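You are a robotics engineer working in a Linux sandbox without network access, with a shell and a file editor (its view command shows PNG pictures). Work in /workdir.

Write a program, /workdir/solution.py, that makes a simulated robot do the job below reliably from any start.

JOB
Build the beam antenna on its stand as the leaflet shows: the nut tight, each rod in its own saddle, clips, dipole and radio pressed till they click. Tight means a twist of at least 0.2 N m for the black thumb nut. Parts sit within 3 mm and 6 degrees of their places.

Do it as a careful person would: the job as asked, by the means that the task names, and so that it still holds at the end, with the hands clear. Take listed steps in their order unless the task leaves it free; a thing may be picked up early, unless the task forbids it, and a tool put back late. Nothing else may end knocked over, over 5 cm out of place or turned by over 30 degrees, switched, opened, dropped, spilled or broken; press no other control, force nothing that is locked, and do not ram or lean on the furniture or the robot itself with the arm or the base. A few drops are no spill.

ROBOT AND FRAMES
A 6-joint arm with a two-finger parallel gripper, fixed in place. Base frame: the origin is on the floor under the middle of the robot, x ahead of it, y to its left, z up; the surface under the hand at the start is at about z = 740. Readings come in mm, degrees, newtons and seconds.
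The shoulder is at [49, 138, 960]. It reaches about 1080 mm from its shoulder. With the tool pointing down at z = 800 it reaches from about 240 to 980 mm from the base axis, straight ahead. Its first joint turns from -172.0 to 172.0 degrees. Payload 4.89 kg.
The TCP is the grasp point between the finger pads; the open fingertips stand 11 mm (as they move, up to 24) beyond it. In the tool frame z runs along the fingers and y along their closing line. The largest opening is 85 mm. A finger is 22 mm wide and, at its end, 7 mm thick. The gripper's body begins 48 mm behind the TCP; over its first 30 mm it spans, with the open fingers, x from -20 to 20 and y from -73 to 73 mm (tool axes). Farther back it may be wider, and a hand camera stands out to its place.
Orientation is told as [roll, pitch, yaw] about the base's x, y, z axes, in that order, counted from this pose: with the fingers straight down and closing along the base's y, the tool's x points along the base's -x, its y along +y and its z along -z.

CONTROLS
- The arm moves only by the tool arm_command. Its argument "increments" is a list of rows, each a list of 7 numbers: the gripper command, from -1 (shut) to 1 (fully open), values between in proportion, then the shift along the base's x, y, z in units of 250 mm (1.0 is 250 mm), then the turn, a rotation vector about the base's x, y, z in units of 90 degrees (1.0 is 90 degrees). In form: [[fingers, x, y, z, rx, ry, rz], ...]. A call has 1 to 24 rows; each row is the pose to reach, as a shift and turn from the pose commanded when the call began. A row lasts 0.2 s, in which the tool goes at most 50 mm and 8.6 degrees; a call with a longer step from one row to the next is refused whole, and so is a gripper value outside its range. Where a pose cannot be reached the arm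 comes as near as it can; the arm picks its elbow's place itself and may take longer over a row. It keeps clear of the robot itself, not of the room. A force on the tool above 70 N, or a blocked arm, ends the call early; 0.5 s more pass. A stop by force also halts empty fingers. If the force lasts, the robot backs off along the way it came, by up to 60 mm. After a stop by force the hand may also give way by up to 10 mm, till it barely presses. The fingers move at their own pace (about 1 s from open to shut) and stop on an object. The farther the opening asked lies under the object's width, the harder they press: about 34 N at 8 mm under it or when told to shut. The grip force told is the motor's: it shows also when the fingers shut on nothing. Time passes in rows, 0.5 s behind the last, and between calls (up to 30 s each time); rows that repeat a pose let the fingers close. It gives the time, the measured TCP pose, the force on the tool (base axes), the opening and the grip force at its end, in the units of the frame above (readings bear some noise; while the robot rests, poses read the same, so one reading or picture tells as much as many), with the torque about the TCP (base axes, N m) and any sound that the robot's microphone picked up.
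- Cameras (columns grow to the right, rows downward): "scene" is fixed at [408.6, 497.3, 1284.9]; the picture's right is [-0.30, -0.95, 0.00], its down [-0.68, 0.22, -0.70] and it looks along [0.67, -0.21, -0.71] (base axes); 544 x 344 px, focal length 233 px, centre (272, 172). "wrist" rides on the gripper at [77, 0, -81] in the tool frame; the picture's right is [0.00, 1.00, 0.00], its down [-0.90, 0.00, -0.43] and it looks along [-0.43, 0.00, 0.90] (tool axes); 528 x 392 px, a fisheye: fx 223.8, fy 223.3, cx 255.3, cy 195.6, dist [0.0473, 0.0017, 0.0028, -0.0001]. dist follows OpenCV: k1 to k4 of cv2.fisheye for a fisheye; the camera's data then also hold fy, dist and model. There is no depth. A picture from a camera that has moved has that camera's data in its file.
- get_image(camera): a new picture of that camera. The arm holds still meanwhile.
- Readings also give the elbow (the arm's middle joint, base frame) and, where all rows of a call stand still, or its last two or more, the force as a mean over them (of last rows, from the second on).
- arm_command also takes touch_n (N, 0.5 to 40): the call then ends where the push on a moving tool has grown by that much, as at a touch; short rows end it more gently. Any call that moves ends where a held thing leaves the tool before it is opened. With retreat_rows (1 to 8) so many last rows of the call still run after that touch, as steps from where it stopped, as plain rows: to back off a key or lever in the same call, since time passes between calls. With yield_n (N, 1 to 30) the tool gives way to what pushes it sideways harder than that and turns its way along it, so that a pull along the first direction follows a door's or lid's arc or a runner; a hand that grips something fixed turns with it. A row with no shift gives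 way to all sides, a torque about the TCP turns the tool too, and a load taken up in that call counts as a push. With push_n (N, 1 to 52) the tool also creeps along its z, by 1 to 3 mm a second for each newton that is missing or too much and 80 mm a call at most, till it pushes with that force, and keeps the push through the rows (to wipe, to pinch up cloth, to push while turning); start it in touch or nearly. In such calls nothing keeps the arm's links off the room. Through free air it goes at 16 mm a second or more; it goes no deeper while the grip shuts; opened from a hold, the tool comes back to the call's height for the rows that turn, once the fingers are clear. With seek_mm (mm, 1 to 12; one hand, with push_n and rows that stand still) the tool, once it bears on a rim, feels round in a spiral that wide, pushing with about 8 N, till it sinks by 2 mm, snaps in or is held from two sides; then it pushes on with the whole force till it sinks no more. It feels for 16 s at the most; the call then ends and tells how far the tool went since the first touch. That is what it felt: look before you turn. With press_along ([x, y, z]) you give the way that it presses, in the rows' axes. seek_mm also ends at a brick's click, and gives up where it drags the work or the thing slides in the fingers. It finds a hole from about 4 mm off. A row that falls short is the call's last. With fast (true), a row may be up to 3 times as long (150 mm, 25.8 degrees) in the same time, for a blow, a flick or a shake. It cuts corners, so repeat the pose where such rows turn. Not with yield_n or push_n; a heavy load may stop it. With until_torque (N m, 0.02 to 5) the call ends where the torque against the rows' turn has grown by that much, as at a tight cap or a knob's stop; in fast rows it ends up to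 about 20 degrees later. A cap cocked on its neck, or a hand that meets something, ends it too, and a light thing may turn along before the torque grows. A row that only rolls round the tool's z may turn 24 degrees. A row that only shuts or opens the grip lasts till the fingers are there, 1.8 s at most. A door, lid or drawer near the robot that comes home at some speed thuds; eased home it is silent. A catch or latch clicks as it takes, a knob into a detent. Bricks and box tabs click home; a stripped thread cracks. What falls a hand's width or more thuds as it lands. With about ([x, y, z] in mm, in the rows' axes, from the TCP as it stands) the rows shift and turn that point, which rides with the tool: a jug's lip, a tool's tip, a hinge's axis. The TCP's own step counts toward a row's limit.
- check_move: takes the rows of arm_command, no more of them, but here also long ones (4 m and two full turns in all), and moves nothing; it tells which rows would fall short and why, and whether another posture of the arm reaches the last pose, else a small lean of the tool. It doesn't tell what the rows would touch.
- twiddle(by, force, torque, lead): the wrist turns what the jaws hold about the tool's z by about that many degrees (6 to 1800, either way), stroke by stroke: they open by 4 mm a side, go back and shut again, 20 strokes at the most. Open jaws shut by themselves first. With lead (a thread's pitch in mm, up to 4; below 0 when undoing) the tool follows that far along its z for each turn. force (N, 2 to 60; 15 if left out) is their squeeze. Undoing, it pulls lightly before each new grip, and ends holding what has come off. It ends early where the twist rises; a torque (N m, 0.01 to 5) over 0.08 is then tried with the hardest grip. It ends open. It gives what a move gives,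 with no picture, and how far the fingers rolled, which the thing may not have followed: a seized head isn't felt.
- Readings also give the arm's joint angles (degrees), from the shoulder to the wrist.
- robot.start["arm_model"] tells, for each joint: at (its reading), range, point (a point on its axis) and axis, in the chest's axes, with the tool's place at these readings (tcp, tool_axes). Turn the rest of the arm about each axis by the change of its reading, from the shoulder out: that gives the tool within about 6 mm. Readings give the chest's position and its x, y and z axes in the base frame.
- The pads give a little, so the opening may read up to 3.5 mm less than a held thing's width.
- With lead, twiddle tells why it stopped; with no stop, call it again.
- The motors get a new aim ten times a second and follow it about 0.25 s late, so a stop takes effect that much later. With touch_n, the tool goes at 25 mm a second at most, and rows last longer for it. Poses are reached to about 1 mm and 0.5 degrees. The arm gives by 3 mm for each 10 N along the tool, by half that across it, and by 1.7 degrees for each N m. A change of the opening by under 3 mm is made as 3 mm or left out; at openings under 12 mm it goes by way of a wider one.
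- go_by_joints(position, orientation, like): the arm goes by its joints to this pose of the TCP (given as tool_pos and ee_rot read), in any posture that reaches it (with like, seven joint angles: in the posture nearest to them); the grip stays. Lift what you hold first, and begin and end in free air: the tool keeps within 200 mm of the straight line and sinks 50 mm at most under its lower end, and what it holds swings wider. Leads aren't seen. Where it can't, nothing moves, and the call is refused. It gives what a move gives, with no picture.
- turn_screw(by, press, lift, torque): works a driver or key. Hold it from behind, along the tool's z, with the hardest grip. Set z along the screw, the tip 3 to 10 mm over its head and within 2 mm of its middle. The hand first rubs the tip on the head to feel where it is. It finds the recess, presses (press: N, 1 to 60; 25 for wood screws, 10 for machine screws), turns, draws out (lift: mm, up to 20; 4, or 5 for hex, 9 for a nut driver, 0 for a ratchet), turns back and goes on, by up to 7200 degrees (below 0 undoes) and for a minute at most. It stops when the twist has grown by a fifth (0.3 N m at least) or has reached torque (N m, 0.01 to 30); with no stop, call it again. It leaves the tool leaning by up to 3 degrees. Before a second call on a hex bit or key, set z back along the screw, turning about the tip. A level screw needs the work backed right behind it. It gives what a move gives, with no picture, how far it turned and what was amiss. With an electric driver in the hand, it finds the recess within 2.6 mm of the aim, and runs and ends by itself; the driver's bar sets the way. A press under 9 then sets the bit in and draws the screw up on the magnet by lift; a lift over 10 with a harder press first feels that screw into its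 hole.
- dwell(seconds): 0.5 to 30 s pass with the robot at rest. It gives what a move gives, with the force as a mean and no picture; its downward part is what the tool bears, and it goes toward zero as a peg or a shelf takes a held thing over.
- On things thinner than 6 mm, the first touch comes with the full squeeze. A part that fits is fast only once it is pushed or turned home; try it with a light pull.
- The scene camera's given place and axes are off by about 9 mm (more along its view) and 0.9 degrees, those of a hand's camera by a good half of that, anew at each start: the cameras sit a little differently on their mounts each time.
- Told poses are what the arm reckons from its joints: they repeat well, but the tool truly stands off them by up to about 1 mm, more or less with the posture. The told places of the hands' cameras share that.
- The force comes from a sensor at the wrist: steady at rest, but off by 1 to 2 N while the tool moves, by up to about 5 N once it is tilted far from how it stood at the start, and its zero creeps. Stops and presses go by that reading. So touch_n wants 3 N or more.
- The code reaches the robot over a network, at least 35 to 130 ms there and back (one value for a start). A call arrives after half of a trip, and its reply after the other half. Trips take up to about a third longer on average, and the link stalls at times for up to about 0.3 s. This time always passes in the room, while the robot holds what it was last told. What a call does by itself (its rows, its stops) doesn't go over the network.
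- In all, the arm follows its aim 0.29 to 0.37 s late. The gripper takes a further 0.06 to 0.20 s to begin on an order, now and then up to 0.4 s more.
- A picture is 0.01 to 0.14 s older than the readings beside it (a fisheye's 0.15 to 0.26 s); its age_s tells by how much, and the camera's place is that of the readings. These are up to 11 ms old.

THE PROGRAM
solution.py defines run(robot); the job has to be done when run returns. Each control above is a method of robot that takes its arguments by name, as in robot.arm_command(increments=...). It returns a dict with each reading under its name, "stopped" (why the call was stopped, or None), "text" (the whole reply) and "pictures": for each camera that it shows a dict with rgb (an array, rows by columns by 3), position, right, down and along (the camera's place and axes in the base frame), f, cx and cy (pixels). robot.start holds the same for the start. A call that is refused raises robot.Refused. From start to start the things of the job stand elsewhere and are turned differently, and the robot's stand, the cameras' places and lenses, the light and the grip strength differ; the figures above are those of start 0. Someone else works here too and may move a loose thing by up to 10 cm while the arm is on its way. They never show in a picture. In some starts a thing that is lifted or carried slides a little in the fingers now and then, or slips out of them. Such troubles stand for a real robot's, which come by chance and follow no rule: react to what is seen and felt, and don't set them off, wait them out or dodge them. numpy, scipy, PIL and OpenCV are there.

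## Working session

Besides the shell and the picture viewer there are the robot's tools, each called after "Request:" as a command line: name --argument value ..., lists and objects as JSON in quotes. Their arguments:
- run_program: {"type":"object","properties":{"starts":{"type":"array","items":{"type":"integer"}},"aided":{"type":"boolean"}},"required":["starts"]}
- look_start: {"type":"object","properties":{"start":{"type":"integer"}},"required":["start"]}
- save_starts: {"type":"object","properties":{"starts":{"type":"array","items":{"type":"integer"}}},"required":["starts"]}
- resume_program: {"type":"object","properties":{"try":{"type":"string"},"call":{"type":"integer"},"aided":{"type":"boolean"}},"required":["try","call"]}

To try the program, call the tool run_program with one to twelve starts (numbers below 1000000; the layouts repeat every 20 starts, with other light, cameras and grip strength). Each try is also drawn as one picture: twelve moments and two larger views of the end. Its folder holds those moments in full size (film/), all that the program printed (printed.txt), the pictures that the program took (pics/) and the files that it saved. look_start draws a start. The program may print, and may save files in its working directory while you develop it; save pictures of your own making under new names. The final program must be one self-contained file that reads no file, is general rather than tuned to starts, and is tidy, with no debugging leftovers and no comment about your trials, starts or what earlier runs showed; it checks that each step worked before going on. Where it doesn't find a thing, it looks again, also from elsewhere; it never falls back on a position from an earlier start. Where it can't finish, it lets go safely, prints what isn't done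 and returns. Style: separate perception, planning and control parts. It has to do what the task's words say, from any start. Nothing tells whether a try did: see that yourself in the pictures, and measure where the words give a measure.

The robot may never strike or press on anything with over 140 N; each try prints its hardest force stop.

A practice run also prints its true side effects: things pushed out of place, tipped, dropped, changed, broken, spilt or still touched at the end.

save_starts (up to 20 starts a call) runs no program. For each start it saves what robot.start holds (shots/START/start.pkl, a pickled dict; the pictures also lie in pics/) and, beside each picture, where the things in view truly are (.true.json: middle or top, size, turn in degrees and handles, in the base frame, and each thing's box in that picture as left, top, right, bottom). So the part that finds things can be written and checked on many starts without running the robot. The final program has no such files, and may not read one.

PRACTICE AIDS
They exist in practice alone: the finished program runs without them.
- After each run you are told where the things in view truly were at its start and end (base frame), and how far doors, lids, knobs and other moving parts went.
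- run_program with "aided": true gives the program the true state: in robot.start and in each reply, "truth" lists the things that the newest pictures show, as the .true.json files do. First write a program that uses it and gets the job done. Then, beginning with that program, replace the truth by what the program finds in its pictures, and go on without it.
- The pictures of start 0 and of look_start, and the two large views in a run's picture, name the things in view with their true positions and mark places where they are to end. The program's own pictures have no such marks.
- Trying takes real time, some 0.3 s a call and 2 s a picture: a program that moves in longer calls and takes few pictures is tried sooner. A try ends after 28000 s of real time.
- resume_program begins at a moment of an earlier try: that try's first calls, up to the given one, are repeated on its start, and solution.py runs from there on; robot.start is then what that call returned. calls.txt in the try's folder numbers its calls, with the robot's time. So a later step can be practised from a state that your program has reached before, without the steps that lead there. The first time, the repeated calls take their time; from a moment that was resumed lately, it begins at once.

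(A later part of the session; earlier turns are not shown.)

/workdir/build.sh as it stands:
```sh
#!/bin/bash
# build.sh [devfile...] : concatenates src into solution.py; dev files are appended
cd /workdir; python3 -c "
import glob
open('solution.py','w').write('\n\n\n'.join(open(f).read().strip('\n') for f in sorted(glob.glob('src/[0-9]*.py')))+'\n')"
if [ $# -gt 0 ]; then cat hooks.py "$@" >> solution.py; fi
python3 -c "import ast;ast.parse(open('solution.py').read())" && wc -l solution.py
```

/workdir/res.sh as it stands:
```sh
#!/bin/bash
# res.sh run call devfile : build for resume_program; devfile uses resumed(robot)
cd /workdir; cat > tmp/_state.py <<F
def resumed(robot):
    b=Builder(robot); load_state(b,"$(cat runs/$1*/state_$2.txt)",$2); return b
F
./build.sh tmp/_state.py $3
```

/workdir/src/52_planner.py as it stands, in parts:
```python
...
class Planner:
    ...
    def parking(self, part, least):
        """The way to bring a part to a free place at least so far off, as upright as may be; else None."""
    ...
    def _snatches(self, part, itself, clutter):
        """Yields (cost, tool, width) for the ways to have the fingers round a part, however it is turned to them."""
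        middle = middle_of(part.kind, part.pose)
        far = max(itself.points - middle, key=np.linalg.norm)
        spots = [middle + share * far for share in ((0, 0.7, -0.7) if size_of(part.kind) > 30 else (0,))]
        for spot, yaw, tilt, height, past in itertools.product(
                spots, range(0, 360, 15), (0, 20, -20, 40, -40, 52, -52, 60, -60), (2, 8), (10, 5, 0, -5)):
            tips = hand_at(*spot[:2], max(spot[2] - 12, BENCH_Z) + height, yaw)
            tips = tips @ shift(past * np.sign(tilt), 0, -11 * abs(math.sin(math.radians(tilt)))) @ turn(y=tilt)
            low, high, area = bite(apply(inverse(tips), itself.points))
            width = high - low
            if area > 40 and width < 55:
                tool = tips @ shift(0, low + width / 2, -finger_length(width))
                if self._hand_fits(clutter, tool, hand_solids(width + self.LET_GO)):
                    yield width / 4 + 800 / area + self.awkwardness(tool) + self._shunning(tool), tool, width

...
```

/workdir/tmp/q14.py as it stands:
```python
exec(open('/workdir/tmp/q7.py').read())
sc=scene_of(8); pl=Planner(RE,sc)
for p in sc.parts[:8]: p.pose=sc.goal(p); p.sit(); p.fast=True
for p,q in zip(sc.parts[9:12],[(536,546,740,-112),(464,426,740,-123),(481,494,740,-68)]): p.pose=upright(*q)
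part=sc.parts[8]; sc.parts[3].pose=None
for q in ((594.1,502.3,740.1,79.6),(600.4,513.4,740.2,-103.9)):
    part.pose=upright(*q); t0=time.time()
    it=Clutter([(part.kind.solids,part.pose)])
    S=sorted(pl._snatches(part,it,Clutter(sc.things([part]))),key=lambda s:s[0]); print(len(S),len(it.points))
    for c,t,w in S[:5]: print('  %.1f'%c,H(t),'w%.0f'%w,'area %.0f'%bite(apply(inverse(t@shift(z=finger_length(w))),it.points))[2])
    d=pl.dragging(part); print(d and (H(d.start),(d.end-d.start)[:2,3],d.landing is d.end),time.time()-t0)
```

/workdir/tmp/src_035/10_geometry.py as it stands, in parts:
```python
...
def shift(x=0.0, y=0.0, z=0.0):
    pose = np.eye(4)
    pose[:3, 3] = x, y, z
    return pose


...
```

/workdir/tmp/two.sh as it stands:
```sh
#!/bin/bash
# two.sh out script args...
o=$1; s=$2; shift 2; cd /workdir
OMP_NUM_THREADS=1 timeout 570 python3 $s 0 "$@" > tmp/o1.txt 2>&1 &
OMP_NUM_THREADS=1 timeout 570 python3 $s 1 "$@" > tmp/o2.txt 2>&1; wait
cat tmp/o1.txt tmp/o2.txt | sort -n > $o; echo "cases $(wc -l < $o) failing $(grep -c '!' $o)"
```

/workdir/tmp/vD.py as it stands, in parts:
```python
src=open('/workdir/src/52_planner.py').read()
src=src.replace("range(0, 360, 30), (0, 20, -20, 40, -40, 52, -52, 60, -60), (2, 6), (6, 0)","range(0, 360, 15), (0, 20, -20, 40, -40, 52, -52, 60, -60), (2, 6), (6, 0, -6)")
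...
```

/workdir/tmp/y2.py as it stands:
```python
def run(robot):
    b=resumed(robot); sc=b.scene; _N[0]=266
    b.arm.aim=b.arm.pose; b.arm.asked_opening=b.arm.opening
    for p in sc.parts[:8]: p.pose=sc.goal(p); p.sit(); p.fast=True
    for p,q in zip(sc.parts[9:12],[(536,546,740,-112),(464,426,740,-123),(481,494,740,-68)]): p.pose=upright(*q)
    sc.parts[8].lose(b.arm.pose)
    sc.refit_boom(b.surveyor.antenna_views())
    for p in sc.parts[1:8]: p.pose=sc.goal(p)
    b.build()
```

```bash
cd /workdir && cat tmp/q7.py tmp/q8.py tmp/q12.py; cat src/20_shapes.py src/51_grips.py
```

```text
__name__='x'
exec(open('/workdir/tmp/plan_test.py').read())
def solve(pl,part):
    log=''
    for _ in range(6):
        way=pl.mounting(part,0) or pl.mounting(part,60 if part.kind is RADIO else 15)
        if way: return True,log+'M'
        if pl.parking(part): return True,log+'P'
        if pl.mounting(part,60): return True,log+'m'
        d=pl.dragging(part)
        if not d: return False,log+'!'
        part.pose=shift(*(d.end-d.start)[:3,3])@part.pose; log+='D'
    return False,log
def case(i):
    rng=np.random.default_rng(1000+i)
    s=int(rng.integers(20)); k=int(rng.choice([0,1,2,3,4,6])); sc=scene_of(s); pl=Planner(RE,sc)
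    for p in sc.parts[:7+k]: p.pose=sc.goal(p); p.sit(); p.fast=True
    part=sc.parts[7+k]
    for p in sc.parts[8+k:]:
        if abs(p.pose[0,3]-sc.stand[0,3])<110 and abs(p.pose[1,3]-sc.stand[1,3])<200: p.pose=None
    cl=Clutter(sc.things([part]))
    while True:
        dx,dy=rng.uniform(-60,30) if k<5 else rng.uniform(-40,70),part.seat[0,3]*-1+rng.normal(0,30)
        r=CLIP.rests[rng.choice(4,p=[.5,.25,0,.25])] if k<5 else RADIO.rests[0]
        pose=upright(sc.stand[0,3]+dx,sc.stand[1,3]+dy,740,rng.uniform(0,360))@r
        if cl.room(part.kind.solids,[pose])>0.5: break
        if abs(dx)<28 and abs(dy)<32 and np.hypot(dx,dy)>26 and cl.room(part.kind.solids,[raised(pose,6.5)])>.3: pose=raised(pose,6); break
    part.pose=pose
    return sc,pl,part,f'{i} L{s} k{k} %.0f %.0f lean%.0f'%(dx,dy,lean_of(pose))
exec(open('/workdir/tmp/q7.py').read())
if len(sys.argv)>3: exec(open(sys.argv[3]).read())
ids=range(120) if sys.argv[2]=='all' else [int(l.split()[0]) for l in open(sys.argv[2]) if '!' in l]
for i in list(ids)[int(sys.argv[1])::2]:
    sc,pl,part,name=case(i); t0=time.time(); ok,log=solve(pl,part)
    print(name,log,'%.0fs'%(time.time()-t0),flush=True)
exec(open('/workdir/tmp/q7.py').read())
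if len(sys.argv)>3: exec(open(sys.argv[3]).read())
def free(pl,part):
    log=''
    for _ in range(10):
        if not pl.shut_in(part): return log+'=ok'
        if pl.parking(part,0): return log+'P=ok'
        d=pl.dragging(part)
        if d: part.pose=shift(*(d.end-d.start)[:3,3])@part.pose; log+='D'; continue
        rod=pl.barring(part)
        if not rod: return log+'!'
        w=pl.parking(rod,ASIDE)
        if not w: return log+'!nopark-'+rod.kind.name[:3]
        rod.pose=w.goal; rod.mounted=rod.fast=False; log+='[%s>%d,%d]'%(rod.kind.name[:3],*w.goal[:2,3])
    return log+'!long'
ids=[int(l.split()[0]) for l in open(sys.argv[2]) if '!' in l and 'k6' not in l]
for i in list(ids)[int(sys.argv[1])::2]:
    sc,pl,part,name=case(i); t0=time.time(); log=free(pl,part)
    print(name,log,'%.0fs'%(time.time()-t0),flush=True)
# ----------------------------------------------------------------------------
# The kit and the hand. A part's origin is the middle of its underside (a
# rod's: the middle of its axis); x runs along the boom, towards its short rods.
# ----------------------------------------------------------------------------

BENCH_Z = 740.0
HEAD_Z = 55.0                # the stand's head, which bears the boom
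STUD_Z = 78.5
PIN_X = 19.0
BAR_Z = 15.0                 # heights on the boom
GROOVE_Z = 18.0
SADDLE_Z = 24.0
PAD_X, PAD_Z = -95.0, 17.0
SADDLE_X = {"red": -150.0, "yellow": -40.0, "green": 42.0, "blue": 96.0, "purple": 150.0}
ROD_LENGTH = {"red": 168.0, "yellow": 146.0, "green": 138.0, "blue": 130.0, "purple": 122.0}
ROD_REST_Z = 19.5            # a rod's axis over the bench, on the rod rest
HOLDER_Z = 17.0              # the radio's holder
DIPOLE_Z = 20.0
NUT_START = 5.0              # so high over its seat the nut meets the thread
FULL_OPENING = 85.0


@dataclass(frozen=True, eq=False)
class Kind:
    """What a part looks like and how it may lie."""
    name: str
    solids: list
    look: str                # the colour by which it is first spotted
    period: float            # it is the same after this turn about z; 0 if it is round
    rests: tuple             # the poses in which it can lie on the bench, the most upright first
    proof: float = 0.8       # so much of its outline must be seen to believe in it
    heights: tuple = (0.0,)  # it is first sought upright at these heights over the bench


def rest(height, x=0.0, y=0.0):
    return shift(z=height) @ turn(x, y)


def disc(x, z, radius, look):
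    return post(x, 0, (z - 0.01, z + 0.01), radius, look)


def boom_solids():
    solids = [block((-168, 168), (-10, 10), (0, BAR_Z)),
              block((PAD_X - 17, PAD_X + 17), (-10, 10), (BAR_Z, PAD_Z)),
              disc(0, BAR_Z, 3.3, "dark"), disc(PIN_X, BAR_Z, 2.7, "dark")]
    for x in SADDLE_X.values():
        solids.append(block((x - 4, x + 4), (-10, 10), (BAR_Z, GROOVE_Z), look="dark"))
        for side in (1, -1):
            solids += [block((x + 3.4 * side, x + 14 * side), (-10, 10), (BAR_Z, SADDLE_Z), look="dark"),
                       post(x + 9 * side, 0, (SADDLE_Z, SADDLE_Z + 5), 2, "dark")]
    return solids + [post(PAD_X + 10 * side, 0, (PAD_Z, PAD_Z + 7), 2.5) for side in (1, -1)]


def rod_kind(colour):
    half = ROD_LENGTH[colour] / 2 - 0.5
    solids = [bar((-half, half), 0, 2.9, colour), bar((12.6, 26), 0, 5.8, colour),
              bar((-26, -12.6), 0, 5.8, colour)]
    return Kind(colour + " rod", solids, colour, 180, (rest(6),), heights=(ROD_REST_Z, 6.0))


STAND = Kind("stand", [block((-44.7, 44.7), (-39.7, 39.7), (2.4, 5.6), 2, "dark"), post(0, 0, (5, 51), 10),
                       block((-25.8, 25.8), (-11.8, 11.8), (51, HEAD_Z + 0.3), look="dark"),
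                       post(0, 0, (HEAD_Z, STUD_Z), 3)], "dark", 180, ())
BOOM = Kind("boom", boom_solids(), "dark", 360, (rest(0), rest(10, x=90), rest(10, x=-90)), 0.9)
NUT = Kind("nut", [post(0, 0, (3.7, 14.2), 13.8, "dark"), post(0, 0, (0, 3.7), 9, "dark")],
           "dark", 0, (rest(0), rest(14, y=90), rest(14, y=180)), 0.85)
RODS = {colour: rod_kind(colour) for colour in SADDLE_X}
CLIP = Kind("clip", [block((-13.8, 13.8), (-7.85, 7.85), (0.5, 13), 2, "orange"),
                     disc(9, 0.5, 2, "dark"), disc(-9, 0.5, 2, "dark")],
            "orange", 180, (rest(0), rest(8, x=90), rest(14, y=90), rest(13, x=180)), 0.65)
DIPOLE = Kind("dipole", [block((-16.9, 16.9), (-13.9, 13.9), (0, DIPOLE_Z), 3, "plain"),
                         bar((14, 77.6), 11.3, 2.6, "brass"), bar((-77.6, -14), 11.3, 2.6, "brass"),
                         disc(0, DIPOLE_Z + 0.3, 5.3, "brass"), disc(10, 0, 2.8, "dark"), disc(-10, 0, 2.8, "dark")],
              "brass", 180, (rest(0), rest(17, y=90), rest(DIPOLE_Z, y=180)), 0.62)
RADIO = Kind("radio", [post(0, 0, (6.8, 39.3), 9.7, "teal"), post(0, 0, (4.8, 6.8), 9.8, "dark"),
                       post(0, 0, (0, 4.8), 9.7, "teal"), post(0, 0, (39.3, 42), 7.5),
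                       disc(0, 42.2, 4.85, "dark"), post(0, 0, (-9, 0), 2.7)],
             "teal", 0, (rest(10, y=90),), 0.72, (HOLDER_Z,))
ROD_REST = [block((-85, 85), y, (0, z), look="wood") for y, z in (((-50, 50), 10), ((39, 47), 21), ((-47, -39), 21))]
HOLDER = [post(0, 0, (0, HOLDER_Z), 29, "wood")]

# The leaflet's order, with each part's seat on the boom.
SEATS = ([(BOOM, shift()), (NUT, shift(z=BAR_Z))]
         + [(RODS[colour], shift(x, 0, GROOVE_Z + 2.7)) for colour, x in SADDLE_X.items()]
         + [(CLIP, shift(x, 0, SADDLE_Z - 1)) for x in SADDLE_X.values()]
         + [(DIPOLE, shift(PAD_X, 0, PAD_Z)), (RADIO, shift(PAD_X, 0, PAD_Z + DIPOLE_Z))])


def finger_length(opening):
    """How far the fingertips stand beyond the TCP; they swing back as they open."""
    return float(np.interp(opening, (0, 17, 30, 50, 70, 85), (24.6, 24.1, 23.3, 20.6, 15.9, 11.0)))


def hand_solids(opening, with_camera=True):
    """The hand in the tool frame."""
    tip, inner = finger_length(opening), opening / 2
    solids = [block((-20, 20), (-73, 73), (-78, -48)), post(0, 0, (-260, -72), 41)]
    for side in (1, -1):
        solids += [block((-11, 11), (side * inner, side * (inner + 7)), (tip - 38, tip)),
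                   block((-8, 8), (side * (inner + 7), side * (inner + 15)), (tip - 38, tip - 4)),
                   block((-19, 19), (side * (inner + 3), side * (inner + 20)), (-48, tip - 36)),
                   block((-15, 15), (side * (inner + 15), side * min(inner + 42, 73)), (-48, tip - 41))]
    if with_camera:
        solids += [block((40, 100), (-25, 25), (-125, -68)), block((-64, -35), (-25, 25), (-140, -78))]
    return solids



# ----------------------------------------------------------------------------
# Planning: how the parts can be gripped.
# ----------------------------------------------------------------------------

@dataclass(frozen=True)
class Pinch:
    """A pair of faces by which a part can be taken."""
    point: tuple
    closing: float           # 0 closes along the part's y, 90 along its x
    width: float
    depths: tuple            # how far past the point the fingertips may go: down, sideways and up
    cost: float = 0.0
    swing: float = 180.0     # the hand may come from so far round the closing line

    def tool(self, flip, tilt):
        """The tool's pose in the part's frame, swung by tilt about the closing line.

        The fingertips stop short of the sides that they point to, for on these the part may stand.
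        """
        way = np.array([math.sin(math.radians(tilt)), math.cos(math.radians(tilt))])
        depths = np.array([self.depths[1], self.depths[0 if way[1] > 0 else 2]]) - 11 * np.abs(way[::-1])
        facing = np.abs(way) > 0.45
        tip = np.sign(way) * depths if facing.all() else way * depths[facing] / np.abs(way[facing])
        return (shift(*self.point) @ turn(z=self.closing + flip) @ DOWN @ shift(tip[0], 0, tip[1])
                @ turn(y=tilt) @ shift(z=-finger_length(self.width)))


MAKESHIFT = 5.0              # a pinch that costs so much serves only to shift a part or turn it over
PINCHES = {
    BOOM: ([Pinch((x, 0, 9), 0, 20, (6, 14, 0), abs(x) / 6) for x in (0, 12, -12)]
           + [Pinch((SADDLE_X[colour], 0, 20), 90, 28, (3.5, 8, 0), MAKESHIFT) for colour in ("green", "yellow")]),
    NUT: [Pinch((0, 0, 9), 0, 28, (4, 12, 3))],
    CLIP: [Pinch((0, 0, 8), 0, 16, (3, 12, 3)), Pinch((0, 0, 8), 90, 28, (4, 6, 3), 2, 15),
           Pinch((0, 0, 6.5), 90, 28, (4.5, 6, 4.5), MAKESHIFT)],
    DIPOLE: ([Pinch((0, 0, 11), 90, 34, (6, 12, 6))]
             + [Pinch((x, 0, 10), 0, 28, (8, 6, 8), MAKESHIFT) for x in (11, -11)]),
    RADIO: [Pinch((0, 0, 24), 0, 20, (7, 8, 10)), Pinch((0, 0, 36), 0, 20, (8, 8, 3), MAKESHIFT),
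            Pinch((0, 0, 8), 0, 20, (3, 8, 10), MAKESHIFT)],
    **{rod: [Pinch((0, side * y, 0), 90, width, (4, 14, 4), cost) for side in (1, -1) for y, width, cost in
             ((23.5, 12, 0), (30, 12, 2), (16, 12, MAKESHIFT), (8, 12, MAKESHIFT), (48, 6, MAKESHIFT + 3))]
       for rod in RODS.values()},
}


def boxed(columns, low, high):
    """Those of the points, given as three rows, that lie in a box."""
    inside = (columns > low[:, None]) & (columns < high[:, None])
    return columns[:, inside[0] & inside[1] & inside[2]]


class Clutter:
    """All that stands in the way, as points."""

    def __init__(self, things):
        self.points = points_of(things)
        self._columns = np.ascontiguousarray(self.points.T)

    def room(self, solids, poses, enough=12.0):
        """The least gap that solids leave to the clutter at these poses, up to `enough`."""
        middles = np.array([solid.pose[:3, 3] for solid in solids])
        spans = np.array([np.abs(solid.pose[:3, :3]) @ solid.half for solid in solids])
        lows, highs, least = middles - spans, middles + spans, enough
        for pose in poses:
            local = boxed(pose[:3, :3].T @ (self._columns - pose[:3, 3:]), lows.min(0) - least, highs.max(0) + least)
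            for solid, low, high in zip(solids, lows, highs) if local.size else ():
                close = boxed(local, low - least, high + least)
                if close.size:
                    least = min(least, solid.gap(close.T).min())
                if least < 0:
                    return least
        return least


@lru_cache(maxsize=None)
def grips_of(kind, swing, makeshift=False):
    """(pinch, the tool in the part's frame) for the grips that are swung no further than this."""
    part = Clutter([(kind.solids, shift())])
    grips = [(pinch, pinch.tool(flip, tilt)) for pinch in PINCHES[kind] if makeshift or pinch.cost < MAKESHIFT
             for flip in (0, 180) for tilt in range(-165, 181, 15) if abs(tilt) <= min(swing, pinch.swing)]
    return [(pinch, grip) for pinch, grip in grips if part.room(hand_solids(pinch.width + 4), [grip]) > 1.0]
```

```bash
cd /workdir && cat tmp/ed.py && python3 - <<'E'
import sys; sys.path.insert(0,'tmp')
p='src/52_planner.py'; s=open(p).read()
s=s.replace("(2, 8), (10, 5, 0, -5)):","(2, 8), range(-10, 11, 5)):").replace("shift(past * np.sign(tilt), 0,","shift(past, 0,")
open(p,'w').write(s)
p='tmp/q7.py'; s=open(p).read(); s=s.replace("pl.parking(part):","pl.parking(part,0):"); open(p,'w').write(s)
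E
timeout 500 python3 tmp/q14.py
```

```text
def sub(f,a,b):
    f='/workdir/'+f; s=open(f).read(); assert s.count(a)==1,(f,a,s.count(a)); open(f,'w').write(s.replace(a,b))
def cut(f,a,b,new=''):
    f='/workdir/'+f; s=open(f).read(); assert s.count(a)==1,(f,a,s.count(a)); i=s.index(a); j=s.index(b,i) if b else len(s); open(f,'w').write(s[:i]+new+s[j:])
2 448
  23.9 [584.1  502.56 771.41  -0.     0.  ] w28 area 48
  26.5 [584.1  502.56 771.41 180.     0.  ] w28 area 48
(array([584.1 , 502.56, 771.41,  -0.  ,   0.  ]), array([-25.98,  15.  ]), False) 2.360602378845215
4 448
  19.4 [590.78 510.82 766.9   15.    40.  ] w30 area 118
  20.2 [585.95 509.53 766.9   15.    40.  ] w30 area 105
  22.5 [ 590.78  510.82  766.9  -165.     40.  ] w30 area 118
  23.4 [ 585.95  509.53  766.9  -165.     40.  ] w30 area 105
(array([590.78, 510.82, 766.9 ,  15.  ,  40.  ]), array([-30.,   0.]), False) 2.443753719329834
```

```bash
cd /workdir && nproc && tmp/two.sh tmp/X.txt tmp/q8.py all; python3 - <<'E'
def rd(f): return {int(l.split()[0]):l.strip() for l in open(f) if l.split() and l.split()[0].isdigit()}
a,b=rd('/workdir/tmp/base.txt'),rd('/workdir/tmp/X.txt')
print(len(a),len(b))
for i in b:
    if ('!' in a[i])!=('!' in b[i]): print(a[i],' -> ',b[i].split()[-2:])
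E
```

```text
2
cases 120 failing 71
120 120
11 L5 k1 -24 26 lean180 ! 2s  ->  ['DP', '4s']
47 L2 k3 -22 -69 lean90 DP 1s  ->  ['!', '2s']
87 L9 k2 17 -105 lean90 ! 1s  ->  ['DDDP', '7s']
116 L4 k6 25 102 lean90 ! 1s  ->  ['DP', '4s']
117 L15 k3 6 -128 lean0 ! 1s  ->  ['DM', '2s']
```

```bash
cd /workdir && tmp/two.sh tmp/C.txt tmp/q12.py tmp/X.txt; cat tmp/C.txt
```

```text
cases 52 failing 27
0 L4 k3 18 -66 lean0 [blu>594,42][pur>674,-22]DP=ok 9s
1 L18 k3 -59 -129 lean180 [pur>750,392]P=ok 5s
2 L12 k2 -28 -2 lean0 [gre>802,72][blu>530,24]P=ok 10s
3 L5 k1 5 85 lean90 ! 3s
5 L8 k0 24 133 lean90 [red>528,156]D=ok 6s
6 L10 k2 -18 -64 lean0 ! 2s
7 L1 k0 13 154 lean0 [red>544,60]DP=ok 5s
8 L7 k1 13 108 lean180 ! 2s
12 L14 k1 10 88 lean180 ! 2s
13 L2 k4 -6 -110 lean90 ! 4s
14 L11 k2 -13 -28 lean0 [gre>722,40][blu>722,-88]D=ok 12s
15 L11 k2 20 -25 lean90 [gre>722,40][blu>722,-88]DP=ok 12s
16 L12 k1 -20 71 lean90 [yel>850,184]DP=ok 7s
18 L17 k3 -19 -63 lean180 [blu>866,374][pur>722,-122]D=ok 9s
19 L6 k1 -14 23 lean0 [yel>948,26]D=ok 7s
23 L5 k2 22 -30 lean90 [gre>802,122][blu>930,138]DP=ok 14s
25 L14 k4 11 -112 lean0 ! 2s
26 L12 k1 -6 65 lean0 ! 2s
27 L12 k0 -9 118 lean0 [red>850,296]D=ok 7s
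33 L11 k4 19 -120 lean90 ! 4s
35 L3 k1 -26 56 lean180 ! 3s
36 L7 k1 12 63 lean0 ! 2s
37 L7 k1 8 32 lean180 ! 4s
40 L6 k4 10 -97 lean90 ! 4s
42 L15 k2 -27 -74 lean90 [blu>882,40][gre>738,-72]DP=ok 16s
44 L5 k0 17 138 lean180 [red>770,202]D=ok 5s
47 L2 k3 -22 -69 lean90 [blu>866,156][pur>546,60]P=ok 9s
48 L14 k4 0 -112 lean180 ! 3s
49 L18 k1 -13 75 lean180 ! 3s
50 L6 k2 22 -66 lean0 [gre>948,26][blu>740,-70][pur>612,-86]D=ok 11s
52 L12 k1 4 70 lean0 [yel>850,184]D=ok 4s
57 L16 k2 -16 -82 lean0 [blu>564,74][gre>980,58]DP=ok 12s
59 L12 k2 -31 -70 lean0 [blu>530,24][gre>802,72]DP=ok 12s
61 L19 k3 -11 -71 lean0 ! 3s
66 L19 k2 -0 -27 lean0 ! 4s
70 L2 k1 28 67 lean90 ! 3s
71 L14 k1 19 72 lean180 ! 2s
72 L15 k3 2 -102 lean0 ! 2s
73 L8 k1 -18 63 lean0 ! 2s
81 L11 k2 24 -83 lean0 [blu>738,-8][gre>690,-120][pur>514,408]D=ok 14s
83 L10 k2 1 -67 lean0 ! 2s
94 L14 k4 -10 -111 lean180 ! 3s
95 L0 k2 24 17 lean0 [gre>770,106]DD=ok 11s
97 L1 k2 -4 -66 lean90 [gre>528,92][blu>608,12]D=ok 11s
98 L10 k3 -26 -106 lean90 [blu>950,56][pur>966,8]D=ok 16s
99 L4 k0 -11 111 lean90 [red>898,266]D=ok 9s
104 L18 k0 -59 159 lean90 D[yel>798,8][red>750,296]D! 28s
109 L11 k2 -25 -75 lean90 [blu>738,-8][gre>690,-120]D=ok 15s
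110 L14 k2 11 -28 lean0 ! 4s
112 L4 k3 -10 -93 lean90 ! 4s
115 L0 k1 -1 107 lean0 ! 2s
118 L18 k2 -6 -29 lean0 ! 5s
```

```bash
cd /workdir && ./res.sh 036_start1048 999 tmp/y2.py && cat ev.sh lg.sh && ls runs | tail -8
```

```text
2338 solution.py
#!/bin/bash
# ev.sh run [width] : events only
cat /workdir/runs/$1*/log.txt | grep -E "DROPPED|IDENT|SETBACK|GAVE|CRASH|PARK|DRAG|Error" | sed -E "s/; the commanded pose now.*//; s/ [0-9]+s\]/]/; s/array//g; s/ +/ /g; s/\[ /[/g; s/\.0\b//g; s/([0-9]\.[0-9])[0-9]+([], ])/\1\2/g; s/,//g" | cut -c1-${2:-200}
#!/bin/bash
# lg.sh run from to : compact log
cat /workdir/runs/$1*/log.txt | awk -v a=$2 -v b=$3 '{n=substr($1,2)+0; if(n>=a&&n<=b)print}' | grep -v STATE | sed -E "s/; the commanded pose now.*//; s/the force on the tool changed by as much as was asked/TOUCH/; s/arm_com//; s/ [0-9]+s\]/]/; s/ +/ /g; s/\[ /[/g; s/(0\.[0-9]{2})[0-9]+/\1/; s/'//g" | cut -c1-${4:-260}
035_start1054
035_start1059
035_start1087
035_start1088
035_start1095
035_start218
036_start1048
037_start1048
```

Request:
resume_program --try "035_start1048" --call 266 --aided true

```text
start 1048: the program ran to its end; ended at 935 s after 189 calls; force stops 0; side effects: none; picture: runs/038_start1048/film.png
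truly, at the start (base frame, mm): antenna boom middle [763.0, 412.0, 755.0], turned -91.0 degrees; red antenna rod middle [639.0, 209.0, 759.0], turned -98.0 degrees; yellow antenna rod middle [654.0, 316.0, 759.0], turned -98.0 degrees; green antenna rod middle [634.0, 173.0, 759.0], turned -98.0 degrees; blue antenna rod middle [649.0, 280.0, 759.0], turned -98.0 degrees; purple antenna rod middle [644.0, 244.0, 759.0], turned -98.0 degrees; black thumb nut middle [605.0, 6.0, 747.0], turned 74.0 degrees; orange rod clip middle [536.0, 546.0, 747.0], turned -112.0 degrees; orange rod clip middle [583.0, 570.0, 747.0], turned -71.0 degrees; orange rod clip middle [525.0, 440.0, 747.0], turned -77.0 degrees; orange rod clip middle [481.0, 494.0, 747.0], turned -68.0 degrees; orange rod clip middle [537.0, 287.0, 747.0], turned -128.0 degrees; white dipole block middle [666.0, 56.0, 750.0], turned -7.0 degrees; teal link radio middle [784.0, 171.0, 773.0], turned -103.0 degrees
truly, at the end (base frame, mm): antenna boom middle [620.0, 440.0, 809.0], turned -90.0 degrees; red antenna rod middle [620.0, 590.0, 814.0], turned -90.0 degrees; yellow antenna rod middle [620.0, 480.0, 814.0], turned -90.0 degrees; green antenna rod middle [620.0, 398.0, 814.0], turned -90.0 degrees; blue antenna rod middle [620.0, 344.0, 814.0], turned -90.0 degrees; purple antenna rod middle [620.0, 289.0, 814.0], turned -90.0 degrees; black thumb nut middle [620.0, 440.0, 816.0], turned -20.0 degrees; orange rod clip middle [620.0, 398.0, 825.0], turned -90.0 degrees; orange rod clip middle [620.0, 480.0, 825.0], turned -90.0 degrees; orange rod clip middle [620.0, 344.0, 825.0], turned -90.0 degrees; orange rod clip middle [620.0, 290.0, 825.0], turned -90.0 degrees; orange rod clip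 middle [620.0, 590.0, 825.0], turned -90.0 degrees; white dipole block middle [620.0, 535.0, 822.0], turned 90.0 degrees; teal link radio middle [620.0, 535.0, 849.0], turned -73.0 degrees; rod rest middle [644.0, 244.0, 750.0], turned -98.0 degrees; plug stand middle [784.0, 171.0, 748.0], turned -103.0 degrees
The antenna is built.
```

```bash
cd /workdir && ./ev.sh 038; grep -E "PICK|pick" runs/038*/log.txt | cut -c1-160 | head -20
```

```text
[291 v11] IDENT clip True [8] [593. 502. 762.] (([594.2 502.4 747.0]) ([-0. 0. 1.])) 0.99/131 TRUTH [([594 503 747] -101 0)]
[291 v11] PARK clip [594.2 502.4 740.2 79.8 0. ]
[291 v11] PARK yellow rod [620.2 479.3 815.7 -90.0 0. ]
[304 v13] PARK clip [594.2 502.4 740.2 79.8 0. ]
[304 v13] DRAG clip [594.2 502.4 740.2 79.8 0. ] [584.2 502.6 771.4 -0. 0. ] [-30. 0.] w 28 above
[330 v20] IDENT clip True [17] [564. 501. 761.] (([564.5 501.2 747. ]) ([-0. 0. 1.])) 0.99/155 TRUTH [([565 502 747] -97 0)]
[330 v20] PARK clip [564.5 501.2 740.2 -96.5 0. ]
```

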